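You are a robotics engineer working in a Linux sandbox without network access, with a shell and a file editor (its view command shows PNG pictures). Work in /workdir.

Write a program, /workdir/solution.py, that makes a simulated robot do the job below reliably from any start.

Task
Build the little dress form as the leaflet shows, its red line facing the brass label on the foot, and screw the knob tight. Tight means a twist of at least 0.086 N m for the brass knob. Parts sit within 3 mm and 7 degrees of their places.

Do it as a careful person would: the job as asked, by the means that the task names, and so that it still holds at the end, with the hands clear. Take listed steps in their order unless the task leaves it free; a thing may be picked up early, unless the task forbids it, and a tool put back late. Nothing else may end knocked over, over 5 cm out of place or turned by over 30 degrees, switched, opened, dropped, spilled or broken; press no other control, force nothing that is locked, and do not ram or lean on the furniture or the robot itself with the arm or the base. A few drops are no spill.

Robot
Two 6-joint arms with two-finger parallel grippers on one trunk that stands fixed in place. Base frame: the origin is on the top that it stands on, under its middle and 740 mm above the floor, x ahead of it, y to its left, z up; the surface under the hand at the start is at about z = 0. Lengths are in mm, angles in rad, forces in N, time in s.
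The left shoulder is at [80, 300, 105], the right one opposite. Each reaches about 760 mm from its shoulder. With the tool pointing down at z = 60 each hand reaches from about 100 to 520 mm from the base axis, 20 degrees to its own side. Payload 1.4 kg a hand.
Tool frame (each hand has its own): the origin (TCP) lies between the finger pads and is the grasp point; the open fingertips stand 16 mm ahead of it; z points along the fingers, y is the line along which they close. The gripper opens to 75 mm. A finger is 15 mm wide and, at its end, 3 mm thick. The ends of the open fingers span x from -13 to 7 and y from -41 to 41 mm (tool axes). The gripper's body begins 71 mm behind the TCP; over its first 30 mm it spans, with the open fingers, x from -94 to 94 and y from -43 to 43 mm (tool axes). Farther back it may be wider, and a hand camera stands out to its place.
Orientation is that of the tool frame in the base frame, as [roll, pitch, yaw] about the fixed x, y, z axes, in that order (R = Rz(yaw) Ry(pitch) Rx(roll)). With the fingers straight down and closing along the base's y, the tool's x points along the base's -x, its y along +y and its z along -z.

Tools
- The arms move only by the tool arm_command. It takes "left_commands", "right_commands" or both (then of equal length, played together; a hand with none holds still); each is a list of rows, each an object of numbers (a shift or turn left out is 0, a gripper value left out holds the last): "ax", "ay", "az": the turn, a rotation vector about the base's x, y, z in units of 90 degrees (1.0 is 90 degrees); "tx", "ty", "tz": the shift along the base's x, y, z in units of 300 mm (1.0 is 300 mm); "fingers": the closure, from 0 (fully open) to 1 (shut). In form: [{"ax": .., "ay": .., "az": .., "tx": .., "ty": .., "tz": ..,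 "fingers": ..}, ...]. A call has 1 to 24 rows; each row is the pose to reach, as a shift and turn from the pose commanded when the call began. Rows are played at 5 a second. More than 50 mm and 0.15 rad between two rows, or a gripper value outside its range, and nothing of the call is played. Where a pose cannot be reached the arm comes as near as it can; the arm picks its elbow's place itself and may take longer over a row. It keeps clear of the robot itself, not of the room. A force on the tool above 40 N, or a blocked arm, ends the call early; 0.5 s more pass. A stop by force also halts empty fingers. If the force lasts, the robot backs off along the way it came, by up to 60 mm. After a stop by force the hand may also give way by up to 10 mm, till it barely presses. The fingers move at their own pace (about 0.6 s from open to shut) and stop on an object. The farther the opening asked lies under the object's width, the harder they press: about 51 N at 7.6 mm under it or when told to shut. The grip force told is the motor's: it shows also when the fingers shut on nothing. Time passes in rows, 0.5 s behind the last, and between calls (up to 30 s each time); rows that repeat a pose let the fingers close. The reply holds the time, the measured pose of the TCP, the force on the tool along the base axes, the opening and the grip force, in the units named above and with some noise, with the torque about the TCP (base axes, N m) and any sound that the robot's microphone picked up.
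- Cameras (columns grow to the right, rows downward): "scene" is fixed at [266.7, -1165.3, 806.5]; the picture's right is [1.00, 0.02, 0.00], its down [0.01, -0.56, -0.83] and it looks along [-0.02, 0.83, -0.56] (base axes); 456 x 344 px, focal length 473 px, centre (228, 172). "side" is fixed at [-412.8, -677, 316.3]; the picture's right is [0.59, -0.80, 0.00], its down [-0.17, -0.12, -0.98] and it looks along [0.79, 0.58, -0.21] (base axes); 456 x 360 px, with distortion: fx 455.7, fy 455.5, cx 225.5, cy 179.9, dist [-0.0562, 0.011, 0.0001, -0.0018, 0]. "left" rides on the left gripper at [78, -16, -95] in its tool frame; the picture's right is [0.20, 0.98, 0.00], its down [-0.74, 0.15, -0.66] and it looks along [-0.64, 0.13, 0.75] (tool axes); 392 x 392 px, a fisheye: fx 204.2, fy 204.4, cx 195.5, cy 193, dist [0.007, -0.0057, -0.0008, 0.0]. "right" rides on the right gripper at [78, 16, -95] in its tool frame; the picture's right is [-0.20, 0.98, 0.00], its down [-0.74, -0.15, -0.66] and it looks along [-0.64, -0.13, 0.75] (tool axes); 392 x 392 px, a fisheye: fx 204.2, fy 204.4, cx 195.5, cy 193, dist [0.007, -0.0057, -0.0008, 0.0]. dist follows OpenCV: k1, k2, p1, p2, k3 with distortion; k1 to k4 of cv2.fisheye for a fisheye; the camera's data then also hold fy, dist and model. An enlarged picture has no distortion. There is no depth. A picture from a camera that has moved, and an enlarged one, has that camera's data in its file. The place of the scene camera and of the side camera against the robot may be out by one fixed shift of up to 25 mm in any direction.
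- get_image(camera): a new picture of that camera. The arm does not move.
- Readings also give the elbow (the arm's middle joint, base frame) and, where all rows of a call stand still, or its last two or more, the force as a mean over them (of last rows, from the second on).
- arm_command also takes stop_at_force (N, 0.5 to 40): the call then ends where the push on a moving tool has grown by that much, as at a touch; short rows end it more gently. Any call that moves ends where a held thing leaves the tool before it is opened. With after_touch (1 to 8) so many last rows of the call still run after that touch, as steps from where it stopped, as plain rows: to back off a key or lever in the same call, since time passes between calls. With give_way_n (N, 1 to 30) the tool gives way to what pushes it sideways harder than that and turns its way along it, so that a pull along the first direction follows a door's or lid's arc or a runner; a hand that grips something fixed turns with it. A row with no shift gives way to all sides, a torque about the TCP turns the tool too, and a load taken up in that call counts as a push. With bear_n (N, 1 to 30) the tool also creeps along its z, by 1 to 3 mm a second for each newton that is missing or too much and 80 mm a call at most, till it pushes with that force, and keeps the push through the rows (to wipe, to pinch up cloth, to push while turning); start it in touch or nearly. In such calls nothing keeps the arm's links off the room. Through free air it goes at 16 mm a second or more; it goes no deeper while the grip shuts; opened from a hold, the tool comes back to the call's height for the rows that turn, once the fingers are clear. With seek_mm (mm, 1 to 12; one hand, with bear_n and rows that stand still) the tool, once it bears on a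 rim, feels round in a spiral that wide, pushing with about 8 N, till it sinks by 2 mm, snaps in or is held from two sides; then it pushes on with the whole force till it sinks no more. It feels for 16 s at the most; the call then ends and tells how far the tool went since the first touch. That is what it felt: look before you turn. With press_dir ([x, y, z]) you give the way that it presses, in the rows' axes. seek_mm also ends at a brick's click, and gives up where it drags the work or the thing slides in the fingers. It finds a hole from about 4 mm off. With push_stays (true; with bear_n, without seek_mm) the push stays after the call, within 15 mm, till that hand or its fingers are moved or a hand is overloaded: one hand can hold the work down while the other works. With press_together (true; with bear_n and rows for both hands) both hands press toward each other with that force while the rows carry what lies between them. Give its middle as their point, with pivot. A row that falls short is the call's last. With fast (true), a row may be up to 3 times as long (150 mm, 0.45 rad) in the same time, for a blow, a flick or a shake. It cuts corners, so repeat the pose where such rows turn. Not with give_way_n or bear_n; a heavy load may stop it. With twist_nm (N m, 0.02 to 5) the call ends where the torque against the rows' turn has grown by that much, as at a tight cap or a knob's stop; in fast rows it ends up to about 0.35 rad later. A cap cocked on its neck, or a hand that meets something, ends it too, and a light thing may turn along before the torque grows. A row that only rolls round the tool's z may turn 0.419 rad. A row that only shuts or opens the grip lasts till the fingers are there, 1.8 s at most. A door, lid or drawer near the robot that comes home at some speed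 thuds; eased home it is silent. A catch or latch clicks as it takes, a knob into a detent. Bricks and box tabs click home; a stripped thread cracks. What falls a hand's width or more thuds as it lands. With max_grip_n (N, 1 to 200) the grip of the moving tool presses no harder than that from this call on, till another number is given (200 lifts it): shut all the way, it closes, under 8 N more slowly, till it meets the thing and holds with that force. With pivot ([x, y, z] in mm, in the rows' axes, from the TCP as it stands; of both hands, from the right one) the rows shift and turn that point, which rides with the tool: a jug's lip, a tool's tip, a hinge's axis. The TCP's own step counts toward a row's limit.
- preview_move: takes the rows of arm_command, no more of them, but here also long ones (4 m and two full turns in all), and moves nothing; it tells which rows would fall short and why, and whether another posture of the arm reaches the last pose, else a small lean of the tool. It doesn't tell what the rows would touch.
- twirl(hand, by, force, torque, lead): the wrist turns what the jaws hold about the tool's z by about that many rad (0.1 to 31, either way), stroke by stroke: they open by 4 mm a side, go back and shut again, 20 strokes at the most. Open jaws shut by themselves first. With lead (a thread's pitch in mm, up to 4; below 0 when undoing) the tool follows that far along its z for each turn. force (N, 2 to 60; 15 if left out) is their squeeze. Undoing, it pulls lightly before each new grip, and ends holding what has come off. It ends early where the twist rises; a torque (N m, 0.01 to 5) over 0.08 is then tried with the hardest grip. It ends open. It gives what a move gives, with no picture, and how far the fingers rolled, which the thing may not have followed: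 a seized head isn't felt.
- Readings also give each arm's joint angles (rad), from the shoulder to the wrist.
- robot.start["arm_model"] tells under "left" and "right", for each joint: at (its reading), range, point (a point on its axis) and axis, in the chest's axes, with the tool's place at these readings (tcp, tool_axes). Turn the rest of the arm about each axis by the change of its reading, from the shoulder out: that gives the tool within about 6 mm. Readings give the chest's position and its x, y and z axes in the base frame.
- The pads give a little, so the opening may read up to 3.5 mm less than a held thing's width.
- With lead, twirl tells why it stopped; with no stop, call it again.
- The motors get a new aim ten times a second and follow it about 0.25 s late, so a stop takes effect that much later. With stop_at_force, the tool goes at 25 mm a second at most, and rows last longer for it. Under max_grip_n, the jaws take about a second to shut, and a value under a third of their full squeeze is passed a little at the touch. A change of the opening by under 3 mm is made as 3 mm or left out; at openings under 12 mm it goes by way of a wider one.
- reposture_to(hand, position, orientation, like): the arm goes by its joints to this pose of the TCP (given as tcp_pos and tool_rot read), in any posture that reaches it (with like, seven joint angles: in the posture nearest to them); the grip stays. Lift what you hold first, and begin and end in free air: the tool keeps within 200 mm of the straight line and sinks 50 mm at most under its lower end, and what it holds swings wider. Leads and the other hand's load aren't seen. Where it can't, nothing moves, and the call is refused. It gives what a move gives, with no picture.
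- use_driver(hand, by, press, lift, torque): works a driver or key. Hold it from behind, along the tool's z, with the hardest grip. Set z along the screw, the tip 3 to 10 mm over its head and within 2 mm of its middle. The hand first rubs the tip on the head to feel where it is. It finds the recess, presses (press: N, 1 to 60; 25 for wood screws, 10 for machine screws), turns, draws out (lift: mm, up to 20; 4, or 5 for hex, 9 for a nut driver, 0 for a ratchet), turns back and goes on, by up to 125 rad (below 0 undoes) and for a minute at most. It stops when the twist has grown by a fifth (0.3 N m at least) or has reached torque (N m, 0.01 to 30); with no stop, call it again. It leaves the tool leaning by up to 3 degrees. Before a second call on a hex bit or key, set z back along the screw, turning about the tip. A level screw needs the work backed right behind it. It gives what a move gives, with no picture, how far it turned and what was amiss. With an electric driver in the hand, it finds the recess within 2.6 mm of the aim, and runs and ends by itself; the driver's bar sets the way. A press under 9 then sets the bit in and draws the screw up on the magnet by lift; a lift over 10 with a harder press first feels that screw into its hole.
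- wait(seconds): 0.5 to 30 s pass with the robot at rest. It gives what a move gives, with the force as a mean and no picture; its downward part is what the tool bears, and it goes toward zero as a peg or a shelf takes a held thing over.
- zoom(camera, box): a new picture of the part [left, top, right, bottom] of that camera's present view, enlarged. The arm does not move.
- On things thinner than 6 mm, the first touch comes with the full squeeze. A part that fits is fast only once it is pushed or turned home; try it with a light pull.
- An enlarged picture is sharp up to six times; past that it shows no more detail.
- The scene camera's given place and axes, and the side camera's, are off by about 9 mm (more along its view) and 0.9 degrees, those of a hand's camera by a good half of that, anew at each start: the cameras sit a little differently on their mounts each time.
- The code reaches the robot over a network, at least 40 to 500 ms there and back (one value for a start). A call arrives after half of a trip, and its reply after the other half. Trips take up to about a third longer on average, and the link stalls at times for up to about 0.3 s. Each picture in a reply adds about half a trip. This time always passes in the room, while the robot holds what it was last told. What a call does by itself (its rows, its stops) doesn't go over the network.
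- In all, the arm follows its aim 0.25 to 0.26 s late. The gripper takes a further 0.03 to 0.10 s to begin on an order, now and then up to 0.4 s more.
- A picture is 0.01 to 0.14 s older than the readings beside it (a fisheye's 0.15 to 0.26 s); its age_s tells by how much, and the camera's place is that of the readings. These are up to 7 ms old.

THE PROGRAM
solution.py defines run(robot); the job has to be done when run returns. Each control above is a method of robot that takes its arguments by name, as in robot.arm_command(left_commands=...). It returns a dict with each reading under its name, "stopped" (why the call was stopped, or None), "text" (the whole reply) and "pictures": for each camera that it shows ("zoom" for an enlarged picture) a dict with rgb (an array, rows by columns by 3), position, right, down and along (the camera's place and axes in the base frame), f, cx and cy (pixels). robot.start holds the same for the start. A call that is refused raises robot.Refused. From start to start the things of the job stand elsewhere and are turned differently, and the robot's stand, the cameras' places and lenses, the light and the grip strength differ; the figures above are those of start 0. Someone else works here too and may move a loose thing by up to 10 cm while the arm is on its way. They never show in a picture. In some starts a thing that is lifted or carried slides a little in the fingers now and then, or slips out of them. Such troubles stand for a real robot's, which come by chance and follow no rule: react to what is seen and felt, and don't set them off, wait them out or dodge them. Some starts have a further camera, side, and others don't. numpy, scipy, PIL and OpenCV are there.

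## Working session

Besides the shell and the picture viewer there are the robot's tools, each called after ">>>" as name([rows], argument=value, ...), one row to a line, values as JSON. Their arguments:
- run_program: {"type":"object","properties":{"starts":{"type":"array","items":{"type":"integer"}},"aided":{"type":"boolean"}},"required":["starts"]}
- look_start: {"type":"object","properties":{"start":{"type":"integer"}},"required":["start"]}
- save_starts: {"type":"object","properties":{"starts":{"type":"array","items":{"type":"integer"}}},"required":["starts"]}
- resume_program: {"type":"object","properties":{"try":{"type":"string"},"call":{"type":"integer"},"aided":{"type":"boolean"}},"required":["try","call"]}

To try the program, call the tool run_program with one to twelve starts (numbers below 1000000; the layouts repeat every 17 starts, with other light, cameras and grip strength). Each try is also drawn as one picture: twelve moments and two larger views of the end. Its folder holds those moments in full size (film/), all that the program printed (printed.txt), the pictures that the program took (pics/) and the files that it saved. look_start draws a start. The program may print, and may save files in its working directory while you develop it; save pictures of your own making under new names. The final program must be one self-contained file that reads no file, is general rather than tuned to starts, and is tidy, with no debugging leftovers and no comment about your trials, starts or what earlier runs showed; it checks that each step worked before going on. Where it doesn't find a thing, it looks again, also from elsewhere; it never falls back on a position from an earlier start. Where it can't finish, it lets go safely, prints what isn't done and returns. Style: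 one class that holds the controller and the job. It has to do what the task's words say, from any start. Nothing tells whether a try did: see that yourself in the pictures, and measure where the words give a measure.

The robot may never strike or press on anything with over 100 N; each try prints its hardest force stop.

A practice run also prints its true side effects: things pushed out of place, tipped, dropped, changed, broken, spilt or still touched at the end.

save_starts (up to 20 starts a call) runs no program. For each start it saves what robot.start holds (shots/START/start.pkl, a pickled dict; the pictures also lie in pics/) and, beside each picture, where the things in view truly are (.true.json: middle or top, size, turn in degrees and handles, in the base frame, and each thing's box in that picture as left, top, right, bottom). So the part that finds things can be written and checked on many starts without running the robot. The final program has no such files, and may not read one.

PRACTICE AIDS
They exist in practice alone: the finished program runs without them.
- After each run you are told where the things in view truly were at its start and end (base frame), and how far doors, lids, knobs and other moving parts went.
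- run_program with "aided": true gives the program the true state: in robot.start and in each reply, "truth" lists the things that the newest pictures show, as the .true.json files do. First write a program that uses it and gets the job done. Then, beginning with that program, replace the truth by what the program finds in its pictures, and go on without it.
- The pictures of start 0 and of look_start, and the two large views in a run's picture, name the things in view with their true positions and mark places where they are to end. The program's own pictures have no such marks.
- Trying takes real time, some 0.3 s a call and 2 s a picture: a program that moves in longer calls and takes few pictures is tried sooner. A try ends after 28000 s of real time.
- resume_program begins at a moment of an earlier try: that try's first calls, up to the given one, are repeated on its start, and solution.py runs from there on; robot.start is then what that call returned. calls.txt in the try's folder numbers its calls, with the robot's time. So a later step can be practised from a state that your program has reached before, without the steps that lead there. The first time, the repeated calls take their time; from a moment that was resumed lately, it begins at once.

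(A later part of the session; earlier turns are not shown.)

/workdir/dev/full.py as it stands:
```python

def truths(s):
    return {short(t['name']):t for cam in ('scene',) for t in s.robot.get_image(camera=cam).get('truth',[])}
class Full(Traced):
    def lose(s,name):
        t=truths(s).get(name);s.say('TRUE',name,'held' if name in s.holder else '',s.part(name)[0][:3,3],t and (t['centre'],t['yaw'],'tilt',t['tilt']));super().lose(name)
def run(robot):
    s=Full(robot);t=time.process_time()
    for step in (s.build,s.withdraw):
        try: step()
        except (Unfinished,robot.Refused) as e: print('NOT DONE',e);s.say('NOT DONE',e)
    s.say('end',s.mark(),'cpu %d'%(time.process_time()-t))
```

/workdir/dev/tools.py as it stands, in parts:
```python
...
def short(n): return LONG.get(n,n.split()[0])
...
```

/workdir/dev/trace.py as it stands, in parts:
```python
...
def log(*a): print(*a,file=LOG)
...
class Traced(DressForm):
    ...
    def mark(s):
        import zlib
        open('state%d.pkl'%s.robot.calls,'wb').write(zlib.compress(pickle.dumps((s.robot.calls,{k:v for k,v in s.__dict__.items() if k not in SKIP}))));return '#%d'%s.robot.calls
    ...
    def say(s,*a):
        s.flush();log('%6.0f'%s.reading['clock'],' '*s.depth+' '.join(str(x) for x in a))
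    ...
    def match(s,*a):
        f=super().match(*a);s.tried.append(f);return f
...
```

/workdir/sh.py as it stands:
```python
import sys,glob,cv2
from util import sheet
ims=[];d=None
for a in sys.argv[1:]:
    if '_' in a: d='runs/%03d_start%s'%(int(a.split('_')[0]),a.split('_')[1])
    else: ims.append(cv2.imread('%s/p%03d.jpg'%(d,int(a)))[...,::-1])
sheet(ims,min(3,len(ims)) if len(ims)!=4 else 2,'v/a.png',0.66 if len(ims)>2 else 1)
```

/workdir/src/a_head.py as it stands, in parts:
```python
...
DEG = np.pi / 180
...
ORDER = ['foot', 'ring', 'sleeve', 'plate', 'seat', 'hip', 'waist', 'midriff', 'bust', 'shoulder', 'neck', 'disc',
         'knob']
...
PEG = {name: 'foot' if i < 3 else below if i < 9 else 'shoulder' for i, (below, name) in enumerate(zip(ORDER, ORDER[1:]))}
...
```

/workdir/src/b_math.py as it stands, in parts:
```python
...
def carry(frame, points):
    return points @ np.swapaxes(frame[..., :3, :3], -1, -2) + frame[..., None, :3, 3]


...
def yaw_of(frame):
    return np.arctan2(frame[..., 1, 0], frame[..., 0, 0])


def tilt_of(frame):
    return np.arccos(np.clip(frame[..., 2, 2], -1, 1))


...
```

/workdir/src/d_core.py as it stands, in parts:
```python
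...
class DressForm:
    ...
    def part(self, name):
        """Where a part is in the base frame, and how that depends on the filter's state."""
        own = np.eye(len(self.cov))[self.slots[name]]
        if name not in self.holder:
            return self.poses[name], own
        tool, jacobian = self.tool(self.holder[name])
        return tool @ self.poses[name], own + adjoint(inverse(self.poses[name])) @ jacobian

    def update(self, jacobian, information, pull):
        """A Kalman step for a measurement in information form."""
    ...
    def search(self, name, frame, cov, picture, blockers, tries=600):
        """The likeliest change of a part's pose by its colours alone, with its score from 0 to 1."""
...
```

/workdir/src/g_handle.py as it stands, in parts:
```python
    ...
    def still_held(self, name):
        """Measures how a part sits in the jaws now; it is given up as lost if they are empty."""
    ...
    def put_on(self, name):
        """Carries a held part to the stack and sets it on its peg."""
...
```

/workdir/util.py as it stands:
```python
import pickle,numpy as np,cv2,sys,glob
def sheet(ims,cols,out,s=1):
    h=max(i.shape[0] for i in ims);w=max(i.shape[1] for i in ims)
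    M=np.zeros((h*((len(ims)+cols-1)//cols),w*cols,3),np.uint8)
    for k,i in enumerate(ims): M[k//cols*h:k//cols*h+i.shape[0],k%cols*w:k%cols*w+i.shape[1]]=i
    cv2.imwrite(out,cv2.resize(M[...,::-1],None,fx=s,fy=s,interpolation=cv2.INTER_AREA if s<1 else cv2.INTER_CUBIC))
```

```bash
cd /workdir; sed -n '/put_on bust/,/seated/p' runs/048_start41/log.txt | cut -c1-150 | head -130
```

```text
   784 put_on bust #497
        p158 l foot 0.95 shou 0.85 knob 0.95
        p159 l bust 0.99
        p160 l bust 0.99 midr 0.91 bust 0.98 midr 0.91
        p161 r bust 0.99 midr 0.96 bust 0.99 midr 0.95
   800  watch True [-0.65  0.17 35.87 -0.13  1.4   1.73] F [-1.0, -0.4, -1.9]
   806  press (2, 2)  4.5 [ 0.1  -0.27 12.78  0.02  0.02  0.05] F [2.8, -2.4, 1.5]
        p162 l bust 0.98 midr 0.89 bust 0.98 midr 0.89
        p163 r bust 0.99 midr 0.92 bust 0.99 midr 0.93
   806  watch True [-0.31 -0.01 13.06 -0.06 -0.    0.55] F [2.8, -2.4, 1.5]
   808  press (3, 2)  4.5 [-1.05 -0.75  8.58 -0.53  0.45  0.46] F [2.8, -0.4, 2.0]
   810  glide True [-0.97 -0.87  7.76 -0.61  1.05 -0.25] F [-0.8, -0.3, 0.2]
   812  glide True [-1.81 -2.07  8.31 -0.97  1.46  2.19] F [1.9, 0.0, 2.6]
   812  lower FAILED bust
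        p164 l bust 0.99 midr 0.92 bust 0.99 midr 0.92
        p165 r bust 0.99 midr 0.94 bust 0.99 midr 0.94
   814  watch True [-1.23 -0.82 16.55 -0.93  1.38  2.67] F [0.0, -0.4, -0.9]
   826  press (2, 2)  4.9 [ 0.37 -0.6  12.5   0.11  0.18 -0.2 ] F [3.3, -0.9, 0.7]
   831  press (2, 2)  3.7 [-0.32 -1.12 12.29 -0.12  0.01  0.11] F [2.6, -2.2, 1.1]
   836  press (2, 2)  3.5 [-0.2  -0.23 12.14 -0.03  0.1   0.05] F [2.7, -1.1, 1.8]
        p166 l bust 0.98 midr 0.89 bust 0.98 midr 0.89
        p167 r bust 1.00 midr 0.91 bust 0.99 midr 0.92
   836  watch True [-1.02  0.12 12.48  0.03  0.2   0.08] F [2.7, -1.1, 1.8]
   844  press (2, 2)  3.3 [-0.39 -1.18 12.43 -0.15  0.   -0.06] F [3.4, -1.0, 1.5]
   850  press (2, 2)  3.2 [-0.04 -0.09 12.   -0.33  0.13  0.22] F [2.5, -2.1, 1.1]
        p168 l bust 0.99 midr 0.88 bust 0.98 midr 0.89
        p169 r bust 0.99 midr 0.91 bust 0.98 midr 0.92
   850  watch True [-0.61  0.29 12.31 -0.16  0.22 -0.06] F [2.5, -2.1, 1.1]
   852  press (3, 2)  3.5 [-0.93  0.32  8.86 -0.75  0.77 -0.09] F [1.5, -1.0, 1.5]
   854  glide True [-4.37 -4.19  8.33 -1.61  1.95 -0.45] F [1.2, -0.8, 5.2]
   854  lower FAILED bust
        p170 l bust 0.98 midr 0.88 bust 0.99 midr 0.85
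        p171 r bust 0.99 midr 0.92 bust 0.99 midr 0.92
   856  watch True [-3.03 -2.89 12.61 -1.46  1.67 -1.2 ] F [-0.6, -0.6, -0.1]
   867  press (2, 2)  4.2 [-0.55 -0.61 11.28 -0.15 -0.09 -0.07] F [2.5, -2.3, 2.3]
   872  press (2, 2)  4.5 [ 0.07 -0.43 11.9   0.03 -0.04 -0.11] F [2.8, -0.7, 1.5]
        p172 l bust 0.98 midr 0.88 bust 0.98 midr 0.88
        p173 r bust 0.99 midr 0.91 bust 0.99 midr 0.91
   872  watch True [-0.89  0.22 11.94  0.08  0.02 -0.23] F [2.8, -0.7, 1.5]
   879  press (2, 2)  4.3 [-0.03 -0.71 11.38  0.06  0.04 -0.04] F [2.8, -0.4, 1.8]
        p174 l bust 0.99 midr 0.90 bust 0.99 midr 0.90
        p175 r bust 0.98 midr 0.91 bust 0.98 midr 0.91
   879  watch True [-0.44 -0.28 11.57 -0.01 -0.   -0.12] F [2.8, -0.4, 1.8]
   882  press (3, 2)  2.8 [-1.37 -0.19  8.78 -0.7   0.73 -0.21] F [3.2, -0.7, 1.7]
   883  glide True [-3.22 -2.3   6.67 -0.82  1.34 -0.04] F [1.2, 0.1, 7.2]
   884  press (2, 2)  0.5 [-3.27 -2.13  6.19 -0.62  1.37  0.04] F [0.6, 0.2, 3.2]
   884  lower FAILED bust
        p176 l bust 0.98 midr 0.94 bust 0.98 midr 0.93
        p177 r bust 0.98 midr 0.94 bust 0.98 midr 0.94
   886  watch True [-2.62 -1.26 15.93 -0.74  2.06  3.08] F [0.7, 0.3, 0.4]
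   895  press (2, 2)  3.9 [ 0.45  0.12 12.72  0.04 -0.11  0.09] F [2.3, -0.9, 1.1]
        p178 l bust 0.98 midr 0.89 bust 0.98 midr 0.89
        p179 r bust 0.99 midr 0.92 bust 0.99 midr 0.92
   895  watch True [-0.74  0.53 12.98  0.1   0.02 -0.44] F [2.3, -0.9, 1.1]
        p180 l bust 0.98 midr 0.93 bust 0.98 midr 0.91
        p181 r bust 0.97 midr 0.96 bust 0.95 midr 0.96
   908  watch True [ 0.28 -0.81 15.59  0.25  0.23  0.06] F [2.8, -0.7, 0.7]
   916  press (2, 2)  7.0 [ 0.53 -0.2  11.18  0.36 -0.38  0.  ] F [3.9, -1.7, 1.7]
        p182 l bust 0.99 midr 0.92 bust 0.98 midr 0.94
        p183 r bust 0.98 midr 0.91 bust 0.98 midr 0.90
   916  watch True [-0.21  0.07 11.52  0.55 -0.11  0.03] F [3.9, -1.7, 1.7]
   918  press (3, 2)  2.8 [-0.03 -0.27  8.7  -0.29  0.2   0.  ] F [2.3, -0.4, 2.7]
   919  glide True [-0.95 -2.45  9.04 -1.15  0.58  0.15] F [2.3, -1.0, 3.3]
   919  lower FAILED bust
        p184 l bust 0.97 midr 0.92 bust 0.98 midr 0.92
        p185 r bust 0.99 midr 0.94 bust 0.99 midr 0.94
   922  watch True [ 0.74 -1.39 19.75 -1.2   0.25  0.13] F [-0.8, 0.7, -0.6]
   928  press (2, 2)  5.5 [ 0.76  0.22 12.61  0.14 -0.22 -0.04] F [2.8, -1.1, 1.5]
   933  press (2, 2)  5.5 [ 0.38  0.15 13.03 -0.29 -0.01 -0.12] F [3.6, -0.9, 1.4]
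        p186 l bust 0.98 midr 0.92 bust 0.98 midr 0.93
        p187 r bust 0.99 midr 0.91 bust 0.99 midr 0.92
   933  watch True [-0.68  0.28 13.   -0.24  0.2  -0.1 ] F [3.6, -0.9, 1.4]
   939  press (2, 2)  5.3 [ 0.21  0.66 11.46  0.11 -0.13 -0.1 ] F [2.6, -0.7, 1.5]
   946  press (2, 2)  5.5 [ 0.32  0.23 11.23  0.13 -0.27 -0.07] F [2.7, -0.7, 2.2]
        p188 l bust 0.98 midr 0.94 bust 0.98 midr 0.94
        p189 r bust 0.99 midr 0.90 bust 0.99 midr 0.90
   946  watch True [-0.51  0.14 11.52  0.13 -0.07 -0.18] F [2.7, -0.7, 2.2]
   949  press (3, 2)  2.5 [-0.49 -0.36  9.   -0.8   0.32 -0.1 ] F [2.5, -0.8, 1.9]
   950  glide True [-5.9  -6.4   7.56 -2.2   1.81 -0.3 ] F [0.8, -0.3, 5.0]
   950  lower FAILED bust
        p190 l bust 0.98 midr 0.90 bust 0.98 midr 0.90
        p191 r bust 1.00 midr 0.90 bust 0.99 midr 0.90
   952  watch True [-4.98 -3.38 14.3  -1.39  1.08 -0.44] F [-0.5, 0.2, -0.2]
   959  press (2, 2)  6.2 [ 0.3   0.27 10.4   0.52 -0.11  0.3 ] F [1.9, -1.5, 2.4]
        p192 l bust 0.97 midr 0.91 bust 0.97 midr 0.90
        p193 r bust 0.99 midr 0.86 bust 0.99 midr 0.85
   959  watch True [-0.62  0.62 10.58  0.57 -0.12  0.39] F [1.9, -1.5, 2.4]
   970  press (2, 2)  6.2 [-0.08 -0.09 11.21  0.32 -0.07 -0.02] F [2.6, -0.9, 0.8]
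        p194 l bust 0.97 midr 0.89 bust 0.97 midr 0.91
        p195 r bust 1.00 midr 0.88 bust 0.99 midr 0.88
   970  watch True [-0.23  0.01 11.5   0.55  0.24  0.29] F [2.6, -0.9, 0.8]
   973  press (3, 2)  2.4 [-0.59  0.1   9.14 -0.24  0.86  0.29] F [3.0, -1.0, 1.8]
   974  glide True [-3.28 -2.    7.8  -0.98  1.73 -0.37] F [1.9, 0.4, 7.6]
   974  lower FAILED bust
   977  glide False [-3.43 -0.32 15.8  -0.81  1.72 -0.5 ] F [-0.1, 0.8, -0.5]
   978 put_aside bust #652
   983  set_down bust #653
         p196 l
         p197 l bust 0.99
   998   press (4, 2)  6.3 [ 456.73   75.9  -195.65   -0.17   -0.28  158.86] F [-1.7, -1.8, 6.0]
  1002 plan bust #663 [336.24 486.27   0.04] left tilt 45 w 58 score 0.86 stack False
  1002 pick bust #663
  1008  arrive left [-0.71 -0.53  8.41]
        p198 l bust 0.91
        p199 l bust 0.96
        p200 l bust 0.92
  1019  gap 57.0 27.0
       p201 l bust 0.95
  1021 put_on bust #677
        p202 l foot 0.96 shou 0.65 knob 0.92
        p203 l bust 0.99
        p204 l bust 0.98 midr 0.93 bust 0.99 midr 0.92
        p205 r bust 0.84 midr 0.93 bust 0.83 midr 0.94
  1037  watch True [ 0.86  0.43 35.4  -0.43  0.87  0.25] F [-2.4, 0.3, -2.7]
  1049  press (2, 2)  4.8 [-0.28 -0.21 12.13 -0.06 -0.02 -0.04] F [3.6, 0.0, 2.0]
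        p206 l bust 0.99 midr 0.89 bust 0.98 midr 0.85
        p207 r bust 0.99 midr 0.98 bust 0.99 midr 0.98
  1049  watch True [-0.76 -0.16 11.77  0.08  0.24  0.2 ] F [3.6, 0.0, 2.0]
  1059  press (2, 2)  4.6 [-0.66  0.27 12.73  0.24 -0.12 -0.18] F [3.0, -1.6, 1.7]
        p208 l bust 0.99 midr 0.89 bust 0.98 midr 0.89
        p209 r bust 0.99 midr 0.86 bust 0.99 midr 0.87
  1059  watch True [-0.76  0.29 12.76  0.38  0.02 -0.04] F [3.0, -1.6, 1.7]
  1065  press (2, 2)  5.6 [-0.05  0.29 11.55  0.09 -0.06 -0.1 ] F [2.9, -0.9, 1.7]
        p210 l bust 0.97 midr 0.87 bust 0.97 midr 0.86
        p211 r bust 0.99 midr 0.87 bust 0.99 midr 0.87
  1065  watch True [-0.3  -0.05 11.75  0.2   0.05  0.16] F [2.9, -0.9, 1.7]
  1068  press (3, 2)  4.2 [-0.73 -0.2   7.57 -0.5   0.43  0.14] F [2.8, -0.4, 2.3]
  1069  glide True [-1.44 -0.58  6.9  -0.55  0.53 -0.05] F [-1.1, 1.0, -1.1]
  1071  glide True [ 0.09 -0.29  2.21 -0.25  0.03  2.15] F [3.0, 0.1, 0.9]
  1072  press (2, 3)  1.8 [-0.5  -0.58  0.45 -0.46  0.23  2.28] F [2.1, -0.5, 3.0]
```

```bash
cd /workdir; sed -n '/put_on bust/,/seated/p' runs/048_start51/log.txt | cut -c1-150 | grep -v '^ *p[0-9]' | head -90; python sh.py 48_41 178 179 194 195
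```

```text
   883 put_on bust #641
   897  arrive left [-0.64 -2.04 -8.  ]
   897  watch True [ 1.54 -0.43 28.06  0.36  0.88  0.26] F [-0.2, 0.0, 0.3]
   907  press (2, 2)  4.4 [-0.3  -0.42 11.74  0.05  0.01 -0.18] F [1.8, 1.3, 0.9]
   907  watch True [-0.02 -0.21 11.68 -0.    0.13 -0.2 ] F [1.8, 1.3, 0.9]
   909  press (3, 2)  4.2 [ 0.89 -0.63  7.51 -0.19 -0.55 -0.15] F [1.1, -0.2, 2.0]
   910  glide True [ 3.22 -0.61  7.34 -0.03 -1.03  0.22] F [-0.8, -1.3, 6.1]
   910  lower FAILED bust
   913  watch True [ 4.41 -0.78 13.66  0.2  -0.65 -1.47] F [0.5, -0.4, 0.0]
   920  press (2, 2)  5.3 [-0.7  -0.23 11.07  0.18  0.09  0.06] F [2.0, 1.7, 1.7]
   924  press (2, 2)  5.4 [-0.85 -0.15 10.78  0.11  0.41 -0.02] F [1.0, 1.2, 1.3]
   929  press (2, 2)  4.9 [-0.49  0.21 11.62  0.31 -0.08  0.08] F [1.6, 1.4, 1.3]
   929  watch True [-0.16  1.04 11.79  0.39 -0.13 -0.58] F [1.6, 1.4, 1.3]
   934  press (2, 2)  5.2 [-0.46  0.26 11.24  0.13  0.29 -0.03] F [2.7, 1.8, 0.9]
   934  watch True [-0.06  0.76 11.39  0.18  0.35 -0.2 ] F [2.7, 1.8, 0.9]
   940  press (2, 2)  5.1 [-0.05 -0.2  11.26  0.05  0.06  0.17] F [1.6, 1.1, 0.3]
   940  watch True [-0.05  0.26 11.21  0.09  0.1  -0.04] F [1.6, 1.1, 0.3]
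   942  press (3, 2)  2.8 [ 1.61 -0.26  8.44 -0.28 -1.   -0.03] F [2.0, 0.6, 2.0]
   943  glide True [ 6.69 -2.02  7.52 -0.16 -2.1   0.29] F [-0.3, 0.5, 5.4]
   943  lower FAILED bust
   946  watch True [ 7.38 -2.4  14.25 -0.09 -1.98  0.37] F [-0.3, -0.4, -0.9]
   953  press (2, 2)  4.9 [-0.45  0.35 12.37  0.2  -0.13 -0.08] F [1.2, 0.8, 0.6]
   959  press (2, 2)  3.7 [-0.48  0.41 12.72  0.02  0.2   0.07] F [1.4, 2.5, 1.2]
   966  press (2, 2)  4.8 [-0.6   0.36 12.35  0.01  0.12  0.07] F [0.5, 1.2, 1.4]
   969  watch True [-0.21  0.07 16.83  0.23  0.02 -0.36] F [1.8, 1.0, 0.9]
   973  press (2, 2)  5.4 [-0.25 -0.78 10.79  0.03  0.13  0.13] F [2.1, 1.8, 1.4]
   977  press (2, 2)  5.2 [-0.97  0.39 10.56  0.33  0.37  0.03] F [1.1, 1.7, 1.8]
   984  press (2, 2)  4.9 [-0.74 -0.14 10.67  0.14  0.49 -0.1 ] F [1.5, 1.8, 1.7]
   988  press (2, 2)  5.1 [-0.46  0.48 12.34  0.14  0.12 -0.08] F [0.9, 1.9, 1.2]
   988  watch True [-0.12  1.12 12.49  0.16  0.15 -0.23] F [0.9, 1.9, 1.2]
   995  press (2, 2)  4.8 [-0.59 -0.22 11.54  0.1   0.28  0.12] F [1.3, 2.0, 1.1]
   995  watch True [-0.22  0.19 11.94  0.1   0.26 -0.04] F [1.3, 2.0, 1.1]
   997  press (3, 2)  4.3 [ 0.5  -0.52  7.67 -0.21 -0.35  0.02] F [1.4, 0.7, 2.7]
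   998  glide True [ 1.53 -0.67  7.55 -0.29 -0.94  0.07] F [1.1, 0.8, 2.5]
  1000  glide True [ 3.65 -1.09  8.12 -0.07 -1.4   2.39] F [-1.8, -0.8, 1.1]
  1000  lower FAILED bust
  1003  watch True [ 4.02 -1.16 15.43 -0.05 -2.    4.  ] F [0.6, -0.1, -0.8]
  1012  press (2, 2)  4.9 [-1.13  0.05 11.47  0.21  0.34 -0.24] F [1.7, 1.6, 0.9]
  1016  press (2, 2)  4.5 [-0.21 -0.41 12.07  0.28 -0.06 -0.  ] F [1.1, 1.5, 1.5]
  1016  watch True [ 0.42 -0.1  12.35  0.22 -0.08 -0.08] F [1.1, 1.5, 1.5]
  1018  press (3, 2)  4.7 [ 0.74 -0.55  7.65  0.   -0.61 -0.09] F [1.3, 0.2, 2.1]
  1020  glide True [ 3.98 -1.54  7.17 -0.23 -1.25 -0.17] F [0.5, -0.8, 3.7]
  1020  lower FAILED bust
  1022  watch True [ 4.3  -1.19 14.81 -0.3  -1.28 -1.12] F [0.2, -0.7, -0.9]
  1031  press (2, 2)  4.8 [-0.59 -0.65 11.58 -0.01  0.23 -0.05] F [1.8, 0.7, 0.8]
  1036  press (2, 2)  4.8 [-0.22  0.06 10.28  0.28  0.46 -0.14] F [1.4, 0.3, 1.4]
  1036  watch True [ 0.53  0.71 10.89  0.14  0.37  0.23] F [1.4, 0.3, 1.4]
  1042  press (2, 2)  4.6 [-0.24 -0.22 12.03  0.19  0.14  0.08] F [2.4, 0.9, 2.1]
  1042  watch True [-0.1  -0.13 12.27  0.1   0.01  0.1 ] F [2.4, 0.9, 2.1]
  1044  press (3, 2)  4.5 [ 0.17 -0.33  7.77 -0.03 -0.49  0.02] F [1.5, 0.8, 2.2]
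  1045  glide True [ 2.38 -0.68  2.06 -0.26 -0.29 -0.36] F [-0.6, -1.4, 0.4]
  1046  press (2, 3)  2.3 [ 1.53 -0.69 -0.14 -0.29 -0.1  -0.38] F [1.1, 0.1, 6.4]
  1050  seated True [ 0.33  0.27  0.2  -0.64 -0.61  3.82]
```

View /workdir/v/a.png

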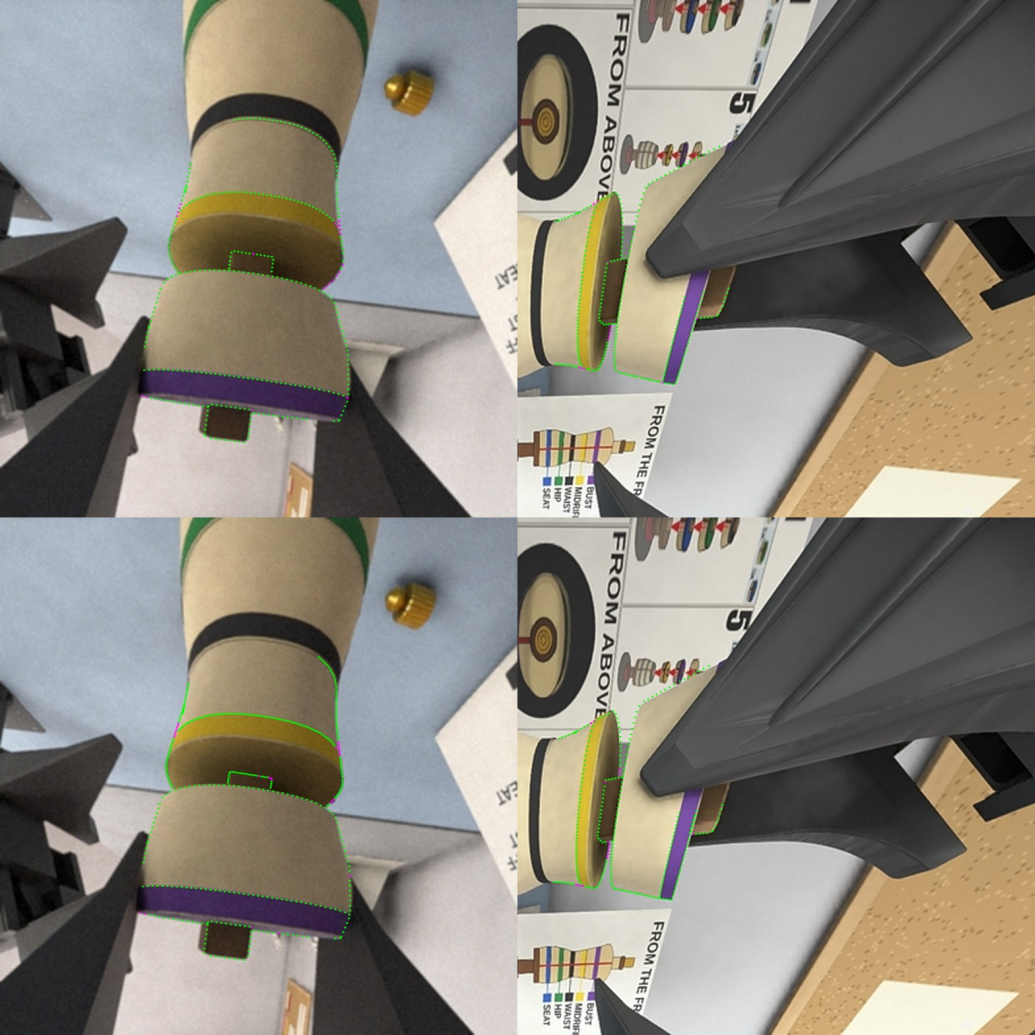

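```bash
cd /workdir; python - <<'E'
import cv2,numpy as np
a=cv2.imread('runs/048_start41/p178.jpg');b=cv2.imread('runs/048_start41/p179.jpg');print(a.shape)
A=cv2.resize(a[230:520,210:560],None,fx=2,fy=2,interpolation=cv2.INTER_CUBIC);B=cv2.resize(b[270:600,0:300],None,fx=1.75,fy=1.75,interpolation=cv2.INTER_CUBIC)
h=max(A.shape[0],B.shape[0]);o=np.zeros((h,A.shape[1]+B.shape[1],3),np.uint8);o[:A.shape[0],:A.shape[1]]=A;o[:B.shape[0],A.shape[1]:]=B
cv2.imwrite('v/a.png',o)
E
```

```text
(784, 784, 3)
```

View /workdir/v/a.png

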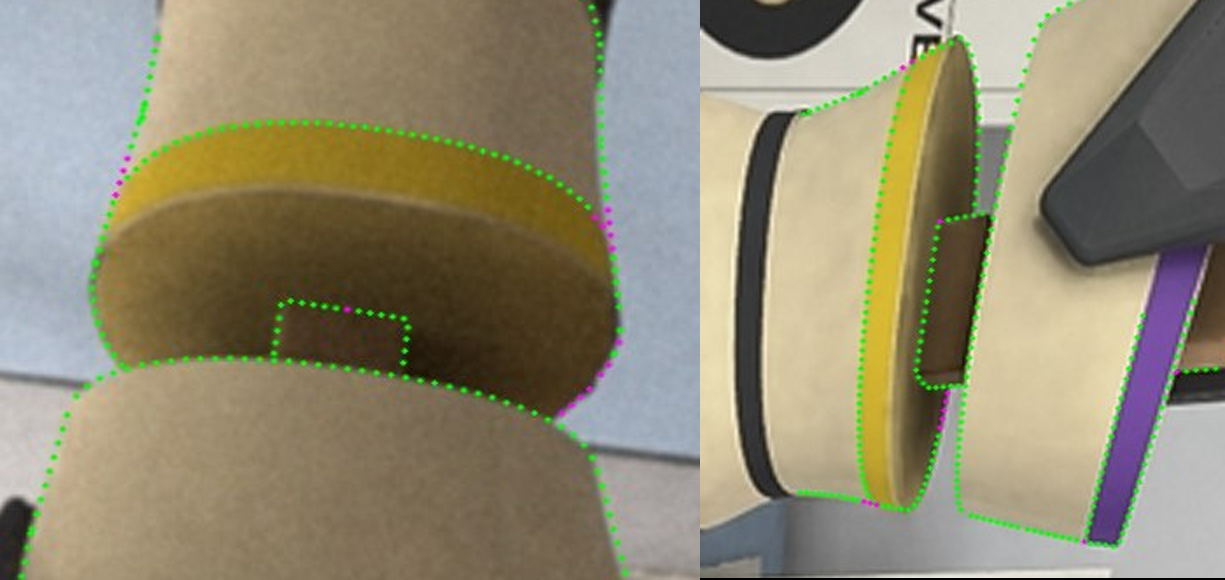

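```bash
cd /workdir; ls runs | tail -60 | tr '\n' ' '; echo; cat runs/04[0-8]_start*/log.txt runs/03[6-9]_start*/log.txt | grep -o 'lower FAILED [a-z]*' | sort | uniq -c;  cat runs/04[0-8]_start*/log.txt runs/03[6-9]_start*/log.txt | grep -o 'put_on [a-z]*' | sort | uniq -c; grep -c 'lower FAILED' runs/048*/log.txt
```

```text
031_start0 032_start0 033_start0 033_start3 033_start5 034_start1 034_start2 034_start4 034_start5 034_start6 034_start7 035_start1 035_start10 035_start12 035_start2 035_start3 035_start4 035_start6 035_start7 036_start1 036_start12 036_start3 036_start4 037_start1 038_start17 038_start22 038_start25 038_start26 038_start28 038_start30 038_start31 038_start32 038_start33 038_start35 038_start36 038_start40 039_start32 040_start32 041_start22 042_start0 043_start31 044_start31 045_start28 045_start32 045_start33 045_start40 046_start40 047_start33 048_start41 048_start42 048_start43 048_start44 048_start45 048_start46 048_start47 048_start48 048_start49 048_start50 048_start51 048_start52 
     37 lower FAILED bust
      3 lower FAILED disc
      5 lower FAILED knob
      2 lower FAILED midriff
      1 lower FAILED neck
      1 lower FAILED ring
     12 lower FAILED shoulder
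      6 lower FAILED sleeve
     13 lower FAILED waist
     33 put_on bust
     28 put_on disc
     33 put_on hip
     37 put_on knob
     35 put_on midriff
     30 put_on neck
     34 put_on plate
     34 put_on ring
     32 put_on seat
     30 put_on shoulder
     32 put_on sleeve
     33 put_on waist
runs/048_start41/log.txt:6
runs/048_start42/log.txt:0
runs/048_start43/log.txt:0
runs/048_start44/log.txt:0
runs/048_start45/log.txt:0
runs/048_start46/log.txt:0
runs/048_start47/log.txt:1
runs/048_start48/log.txt:0
runs/048_start49/log.txt:0
runs/048_start50/log.txt:0
runs/048_start51/log.txt:4
runs/048_start52/log.txt:0
```

```bash
cd /workdir; grep -c 'lower FAILED bust' runs/04[0-8]_start*/log.txt runs/03[6-9]_start*/log.txt | grep -v ':0'; cat > t19.py <<'E'
import re,glob,numpy as np,sys,collections
num=lambda t:[float(x) for x in re.findall(r'-?\d+\.?\d*',t)]
rows=collections.defaultdict(list)
for f in sorted(sum([glob.glob('runs/%s_start*/log.txt'%p) for p in sys.argv[1:]],[])):
    L=[l for l in open(f) if not re.match(r' *p\d',l)];name=None;hand=None
    for i,l in enumerate(L):
        m=re.search(r'put_on (\w+)',l)
        if m: name=m.group(1)
        m=re.search(r'plan \w+ #\d+ \[.*?\] (\w+) tilt (-?\d+)',l)
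        if m: hand=m.group(1)[0]+m.group(2)
        if 'press (3, 2)' in l and 'watch True' in L[i-1]:
            w=num(re.search(r'\[(.*?)\]',L[i-1]).group(1));p=num(re.search(r'\[(.*?)\]',l).group(1));ok=None;n=0
            for l2 in L[i+1:]:
                if 'glide' in l2: n+=1
                if 'lower FAILED' in l2: ok=False;break
                if 'seated' in l2:
                    ok=True;m=re.search(r'\[(.*?)\]',l2);sd=num(m.group(1)) if m else [0]*6;break
            rows[name].append((f.split('/')[1],hand,ok,n,w,p,sd if ok else None))
if __name__=='__main__':
  for name,r in rows.items():
    ok=[x for x in r if x[2]];print(name,len(r),len(ok),'direct',sum(x[3]==0 for x in ok),'seated mean',np.round(np.mean([x[6] for x in ok],0),2)[[0,1,2,5]],'sd',np.round(np.std([x[6] for x in ok],0),2)[[0,1,2,5]],'first press z-drop',np.round(np.median([x[4][2]-x[5][2] for x in r]),1))
  for x in rows['bust']: print(x[0],x[1],x[2],x[3],np.round(x[4],1)[[0,1,2,5]],np.round(x[5],1)[[0,1,2,5]],x[6] and np.round(x[6],1)[[0,1,2,5]])
E
python t19.py 038 048
```

```text
runs/048_start41/log.txt:6
runs/048_start51/log.txt:4
runs/038_start32/log.txt:15
runs/038_start40/log.txt:12
ring 25 24 direct 10 seated mean [ 0.07 -0.02 -0.14  0.05] sd [0.24 0.33 0.1  0.71] first press z-drop 6.8
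sleeve 29 24 direct 13 seated mean [ 0.16  0.09 -0.19 -0.02] sd [0.38 0.37 0.1  0.38] first press z-drop 7.2
plate 24 24 direct 10 seated mean [ 0.08 -0.03 -0.07 -0.11] sd [0.19 0.29 0.12 0.5 ] first press z-drop 7.2
seat 24 24 direct 8 seated mean [ 0.08 -0.08 -0.06 -0.14] sd [0.28 0.26 0.15 0.34] first press z-drop 7.0
hip 24 24 direct 10 seated mean [ 0.02 -0.03 -0.03  0.03] sd [0.25 0.27 0.12 0.44] first press z-drop 6.5
waist 37 24 direct 10 seated mean [ 0.03 -0.05 -0.04  0.37] sd [0.22 0.48 0.22 1.2 ] first press z-drop 5.6
midriff 25 23 direct 11 seated mean [-0.04  0.14  0.08 -0.05] sd [0.27 0.41 0.17 0.34] first press z-drop 6.9
bust 58 21 direct 6 seated mean [-0.02  0.    0.04  0.49] sd [0.27 0.48 0.14 1.6 ] first press z-drop 4.0
shoulder 32 20 direct 10 seated mean [-0.06  0.01  0.01  0.41] sd [0.26 0.22 0.19 0.8 ] first press z-drop 5.7
neck 21 20 direct 12 seated mean [ 0.02 -0.11  0.1   0.01] sd [0.28 0.33 0.15 0.38] first press z-drop 7.5
disc 21 20 direct 10 seated mean [-0.06 -0.11  0.34  0.11] sd [0.39 0.36 0.1  0.39] first press z-drop 7.6
knob 21 19 direct 15 seated mean [-0.1  -0.03  6.17  0.16] sd [0.27 0.32 0.2  0.94] first press z-drop 7.0
038_start17 r33 True 2 [ 0.2  0.6 12.3 -0.4] [ 1.1  0.4  8.6 -0.4] [-0.   0.1  0.2  4.6]
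038_start22 l45 True 0 [-0.  -0.1 12.1  0.2] [0.1 0.3 4.5 0.2] [ 0.2  0.2 -0.   0.2]
038_start25 l39 True 1 [ 0.3  0.3 13.2  0. ] [0.6 0.3 5.4 0. ] [ 0.4  0.1 -0.  -0.2]
038_start26 r45 True 0 [ 0.4 -0.2 11.2 -0.2] [ 0.4 -0.4  3.4 -0.2] [ 0.3 -0.3  0.2 -0. ]
038_start30 l39 True 1 [-0.  -0.5 12.7 -0.3] [-0.8  0.1  5.6 -0.2] [-0.3  0.1 -0.   0.1]
038_start32 l33 False 4 [ 0.1 -0.3 12.5 -0.8] [ 0.  -0.2  8.8 -0.8] None
038_start32 l33 False 1 [-0.1  0.1 13.8 -0.1] [ 0.2 -0.1  8.9 -0.1] None
038_start32 l33 False 1 [-0.1 -0.4 12.7 -0.1] [ 0.4 -0.5  9.2 -0.1] None
038_start32 l33 False 1 [ 0.1  0.2 12.6 -0.1] [ 0.4  0.1  8.7 -0.1] None
038_start32 l33 False 1 [ 0.3  0.4 13.   0.1] [1.  0.1 9.  0. ] None
038_start32 l33 False 1 [ 0.2  0.1 10.4  0.1] [ 0.9 -0.5  9.   0.1] None
038_start32 l39 False 1 [ 0.1  0.2 12.5  0.2] [0.4 0.6 8.9 0.3] None
038_start32 l39 False 2 [ 0.3  0.4 12.2 -0.4] [ 0.8  0.5  8.7 -0.2] None
038_start32 l39 False 1 [-0.1  0.2 12.1 -0.2] [ 0.4 -0.2  8.2 -0.1] None
038_start32 l39 False 2 [ 0.1  0.6 11.9  0.2] [0.9 0.7 8.2 0.2] None
038_start32 l39 False 2 [ 0.2  0.1 13.4 -0. ] [ 0.3  0.4  8.  -0. ] None
038_start32 l39 False 1 [-0.4  0.1 11.6 -0.2] [ 0.5 -0.2  8.4 -0.2] None
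038_start32 l39 False 1 [ 0.1 -0.2 13.8 -0.7] [ 0.2 -0.4  8.6 -0.8] None
038_start32 l39 False 1 [-0.3  0.3 12.  -0.1] [ 0.   0.1  8.1 -0.1] None
038_start32 l39 False 2 [ 0.2  0.1 11.9 -0. ] [0.6 0.3 8.1 0. ] None
038_start32 l39 True 5 [-0.1  0.6 13.3  0.3] [0.2 0.5 8.2 0.3] [-0.8  1.5  0.1 -1.7]
038_start35 r33 True 1 [-0.  -0.4 11.1  0.2] [ 0.  -0.4  7.1  0.2] [ 0.1 -0.6 -0.1  0.5]
038_start36 l33 True 1 [ 0.2 -0.1 13.2  0.1] [ 0.3 -0.6  5.7  0.1] [-0.3 -0.  -0.3  0.1]
038_start40 r39 False 5 [-0.1  0.1 13.7 -0.1] [-0.3 -0.1  9.  -0.1] None
038_start40 r39 False 2 [ 0.1  0.5 12.4 -0.1] [-0.5 -0.1  8.9 -0.1] None
038_start40 r39 False 1 [-0.4 -0.1 12.8  0.2] [-0.9 -0.   9.2  0.2] None
038_start40 r39 False 1 [ 0.  -0.2 12.6 -0.2] [-0.6 -0.2  9.1 -0.2] None
038_start40 r39 False 1 [-0.2  0.2 12.4 -0.2] [-0.5  0.2  9.7 -0.2] None
038_start40 r39 False 1 [-0.2 -0.2 12.7 -0.5] [-0.3 -0.   9.3 -0.4] None
038_start40 r39 False 1 [ 0.3 -0.  13.7 -0.2] [-0.4  0.   9.1 -0.2] None
038_start40 r39 False 1 [-0.  -0.3 11.5 -0.6] [-1.  -0.1  9.4 -0.6] None
038_start40 r39 False 1 [-0.2  0.  12.1 -0.5] [-0.6 -0.6  8.9 -0.4] None
038_start40 r39 False 1 [-0.2  0.1 12.1 -0.1] [-0.4  0.3  9.  -0.1] None
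038_start40 r39 False 5 [-0.   0.  13.3 -0.5] [-0.7  0.1  9.4 -0.4] None
038_start40 r39 False 2 [ 0.3 -0.5 12.  -0. ] [-0.9 -0.3  9.8 -0. ] None
038_start40 r39 True 4 [-0.1  0.  12.9  0.2] [-1.4 -0.7  9.3  0.2] [ 0.1 -1.2  0.3  3.5]
048_start41 l45 False 2 [-0.3 -0.  13.1  0.6] [-1.  -0.8  8.6  0.5] None
048_start41 l45 False 1 [-0.6  0.3 12.3 -0.1] [-0.9  0.3  8.9 -0.1] None
048_start41 l45 False 1 [-0.4 -0.3 11.6 -0.1] [-1.4 -0.2  8.8 -0.2] None
048_start41 l45 False 1 [-0.2  0.1 11.5  0. ] [-0.  -0.3  8.7  0. ] None
048_start41 l45 False 1 [-0.5  0.1 11.5 -0.2] [-0.5 -0.4  9.  -0.1] None
048_start41 l45 False 1 [-0.2  0.  11.5  0.3] [-0.6  0.1  9.1  0.3] None
048_start41 l45 True 3 [-0.3 -0.  11.8  0.2] [-0.7 -0.2  7.6  0.1] [-0.1 -0.2 -0.1  1.2]
048_start42 l33 True 1 [-0.2 -0.6 10.   0.2] [0.6 0.2 2.7 0.3] [-0.3  0.1  0.1  0.2]
048_start43 r33 True 1 [-0.2  0.3 11.4  0.2] [0.1 0.1 4.  0.1] [-0.3 -0.1  0.2 -0.2]
048_start44 l39 True 0 [-0.1  0.6 12.5 -0.1] [ 0.8  0.2  4.8 -0.4] [ 0.4 -0.1 -0.1 -0.3]
048_start45 l33 True 2 [ 0.4  0.3 11.8  0. ] [-0.   0.6  5.1  0.1] [-0.2  0.2  0.2 -0.1]
048_start46 r33 True 0 [-0.3 -0.3 11.8 -0. ] [-0.5 -0.6  3.4 -0.1] [ 0.  -0.  -0.   0.2]
048_start47 l39 True 1 [ 0.   0.2 12.6  0.1] [-0.4 -0.1  5.   0. ] [-0.1  0.1 -0.   0.2]
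048_start48 l39 True 1 [-0.5 -0.  13.  -0.2] [ 0.2  0.1  5.4 -0.1] [-0.2 -0.1 -0.2  1. ]
048_start49 l39 True 0 [-0.3  0.1 11.6 -0.8] [-0.   0.6  4.6 -0.7] [-0.   0.2  0.2 -2.1]
048_start50 l33 True 1 [-0.1  0.2 12.  -0. ] [-0.  -0.4  5.4 -0.1] [-0.   0.2  0.1 -0.6]
048_start51 r33 False 1 [-0.  -0.2 11.7 -0.2] [ 0.9 -0.6  7.5 -0.2] None
048_start51 r33 False 1 [-0.   0.3 11.2 -0. ] [ 1.6 -0.3  8.4 -0. ] None
048_start51 r33 False 2 [-0.2  0.2 11.9 -0. ] [ 0.5 -0.5  7.7  0. ] None
048_start51 r33 False 1 [ 0.4 -0.1 12.4 -0.1] [ 0.7 -0.6  7.6 -0.1] None
048_start51 r33 True 1 [-0.1 -0.1 12.3  0.1] [ 0.2 -0.3  7.8  0. ] [0.3 0.3 0.2 3.8]
048_start52 r33 True 0 [-0.3 -0.2 11.  -0.1] [ 0.6 -0.5  4.6 -0. ] [ 0.2 -0.2 -0.   0. ]
```

```bash
cd /workdir; cat mkr dev/tools.py st.py; cat > dev/r2.py <<'E'
class T2(Full):
    def watch(s,name,hands):
        r=super().watch(name,hands)
        t={}
        for cam in ('scene','left','right'):
            t.update({short(x['name']):x for x in s.robot.get_image(camera=cam).get('truth',[])})
        for n in ('foot',ORDER[ORDER.index(name)-2],PEG[name],name):
            if n in t:
                f=s.part(n)[0];pts=np.vstack([x.points for x in s.shapes[n]]);mid=carry(f,((pts.min(0)+pts.max(0))/2)[None])[0]
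                s.say('   true',n,np.array(t[n]['centre'])-mid,'yaw true %.1f belief %.1f'%(t[n]['yaw'],yaw_of(f)/DEG),'tilt',t[n]['tilt'],'%.1f'%(tilt_of(f)/DEG))
        return r
def run(robot):
    s=T2(robot)
    for n in list(s.holder): s.still_held(n)
    try:
        s.put_on(n)
    except (Unfinished,robot.Refused) as e: print('NOT DONE',e);s.say('NOT DONE',e)
    s.say('end',s.mark())
E
./mkr 48 41 497 dev/tools.py dev/trace.py dev/full.py dev/r2.py
```

```text
#!/bin/bash
# mkr RUN START CALL files...
d=$(printf 'runs/%03d_start%s' $1 $2); c=$3; shift 3
./mk "$@"; echo "STATE='$(base64 -w0 $d/state$c.pkl)'" >> solution.py

import pickle
np.set_printoptions(precision=2, suppress=True, linewidth=200)
LONG={'iron foot':'foot','felt ring':'ring','turned sleeve':'sleeve','oval plate':'plate','neck disc':'disc','brass knob':'knob'}
def short(n): return LONG.get(n,n.split()[0])
def truth_pose(t):
    T=at(*t['centre'],yaw=t['yaw']*DEG)
    if t['name']=='brass knob': return T@at(yaw=-90*DEG)@at(roll=90*DEG)@at(z=-14)
    T[2,3]=0;return T
def save(name,rgb): cv2.imwrite(name+'.png',rgb[...,::-1])
def drawn(pic,fits,scale=2):
    im=cv2.resize(pic.rgb,None,fx=scale,fy=scale,interpolation=cv2.INTER_CUBIC)
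    for f in fits:
        if f is None: continue
        for u,w in zip(f.edges.pixel,f.trust):
            cv2.circle(im,tuple(np.round(((u+.5)*scale-.5)*16).astype(int).tolist()),14,(0,255,0) if w>.4 else (255,0,255),-1,cv2.LINE_AA,4)
    return im
def aided_init(s):
    for t in s.robot.start['truth']:
        n=short(t['name'])
        if n in ORDER: s.believe(n,truth_pose(t),[1.5,1.5,.05,.001,.001,.02] if n!='knob' else [1.5,.05,1.5,.001,.1,.001])
    for h,arm in s.arms.items():
        d=s.robot.start['pictures'][h];arm.table=np.median(log_colour(d['rgb'])[30:150,60:330].reshape(-1,3),0);arm.lens=as_picture(d,arm.table);del arm.lens.rgb,arm.lens.colour
def look_all(s,h,tag=None):
    pic=s.picture(h);F=[];out=[]
    for n in sorted(s.poses,key=lambda n:np.linalg.norm(s.in_view(n,h)[0][:3,3])/max(x.radius for x in s.shapes[n])):
        s.fit=None;r=s.measure(n,h,pic)
        if r is not None: F.append(s.fit);out.append('%s%s %.2f'%('' if r else '!',n,s.fit.quality if s.fit else -1))
    if tag: save(tag,drawn(pic,F));print(tag,' '.join(out))
    return pic
def goto(s,h,T,**k):
    q=s.angles_to(h,T)
    if room_in_joints(q)<.02: return False
    return s.follow(h,[q],**k)
def line(s,h,T,**k):
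    q=s.line_to(h,T)
    if room_in_joints(q).min()<.02: print('unreachable line',h,T[:3,3],q[-1]);return False
    return s.follow(h,q,**k)
def calib(s):
    for h in SIDES:
        s.regain(h);g=SIDES[h];look_all(s,h)
        for i,(p,yaw,tilt) in enumerate([((330,300,230),0,25),((350,150,220),-50,30),((350,380,220),40,30),((300,120,200),-20,15),((380,280,200),-80,45),((300,330,250),0,30)]):
            goto(s,h,at(p[0],p[1]*g,p[2])@pointing(yaw*DEG*g,tilt*DEG));look_all(s,h)
def box(s,n,pad=6):
    P=np.vstack([x.points for x in s.shapes[n]]);lo,hi=P.min(0)-pad,P.max(0)+pad
    return carry(s.part(n)[0],np.array([[x,y,z] for x in(lo[0],hi[0]) for y in(lo[1],hi[1]) for z in(lo[2],hi[2])]))
def hold(s,h,n,spread=(1,1,1,.02,.02,.03)):
    tool,jt=s.tool(h);part,jp=s.part(n);rel=inverse(tool)@part
    s.believe(n,rel,spread,jp-adjoint(inverse(rel))@jt);s.holder[n]=h
def letgo(s,n,spread=(1,1,1,.01,.01,.03)):
    part,jp=s.part(n);s.believe(n,part,spread,jp);del s.holder[n]
def aided_cards(s):
    s.cards=[]
    for t in s.robot.start['truth']:
        if t['size'][0]>200:
            w=t['size'][0]/2
            for a in np.linspace(-w,w,5)[:-1]:
                P=carry(at(*t['centre'],yaw=t['yaw']*DEG),np.array([[a,-t['size'][1]/2,0],[a+w/2,-t['size'][1]/2,0]]));s.cards.append((P[:,0].min(),P[:,1].min(),P[:,1].max()))
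import zlib
exec(open('t15.py').read().replace("if __name__=='__main__'","if 0"))
def load(run,k,call,cls=None):
    st=pickle.load(open(f'shots/{k%17}/start.pkl','rb'))
    s=(cls or Dry)(Record(start=st));c,d=pickle.loads(zlib.decompress(open('runs/%03d_start%d/state%d.pkl'%(run,k,call),'rb').read()));s.__dict__.update(d)
    s.calls=s.pics=s.strokes=s.tw=0;s.log=[];return s
```

>>> resume_program(try="048_start41", call=497, aided=true)

```text
start 41: the program ran to its end; ended at 920 s after 122 calls; force stops 0; side effects: none; picture: runs/049_start41/film.png
truly, at the start (base frame, mm): iron foot middle [379.0, 25.0, 42.0], turned 87.0 degrees; felt ring middle [518.0, 48.0, 9.0], turned -86.0 degrees; turned sleeve middle [196.0, 271.0, 18.0], turned 68.0 degrees; oval plate middle [227.0, -35.0, 11.0], turned 61.0 degrees; seat section middle [502.0, 158.0, 18.0], turned 81.0 degrees; hip section middle [451.0, -325.0, 19.0], turned 23.0 degrees; waist section middle [236.0, 106.0, 18.0], turned -147.0 degrees; midriff section middle [81.0, -141.0, 18.0], turned -165.0 degrees; bust section middle [336.0, 485.0, 20.0], turned -116.0 degrees; shoulder section middle [357.0, -220.0, 36.0], turned -91.0 degrees; neck section middle [428.0, 244.0, 9.0], turned -142.0 degrees; neck disc middle [364.0, 206.0, 5.0], turned -179.0 degrees; brass knob middle [460.0, -110.0, 11.0], turned -17.0 degrees; leaflet middle [654.0, 346.0, 133.0], turned -91.0 degrees; figure card middle [640.0, -158.0, 120.0], turned -88.0 degrees
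truly, at the end (base frame, mm): iron foot middle [379.0, 25.0, 42.0], turned 87.0 degrees; felt ring middle [379.0, 25.0, 29.0], turned -91.0 degrees; turned sleeve middle [379.0, 25.0, 56.0], turned 30.0 degrees; oval plate middle [379.0, 25.0, 85.0], turned 84.0 degrees; seat section middle [377.0, 25.0, 104.0], turned 83.0 degrees; hip section middle [377.0, 25.0, 131.0], turned 83.0 degrees; waist section middle [378.0, 24.0, 158.0], turned 82.0 degrees; midriff section middle [380.0, 24.0, 184.0], turned 80.0 degrees; bust section middle [382.0, 23.0, 212.0], turned 79.0 degrees; shoulder section middle [336.0, -171.0, 36.0], turned -91.0 degrees; neck section middle [428.0, 244.0, 9.0], turned -142.0 degrees; neck disc middle [364.0, 206.0, 5.0], turned -179.0 degrees; brass knob middle [460.0, -110.0, 11.0], turned -17.0 degrees; figure card middle [640.0, -158.0, 120.0], turned -88.0 degrees; leaflet middle [654.0, 346.0, 133.0], turned -91.0 degrees
```

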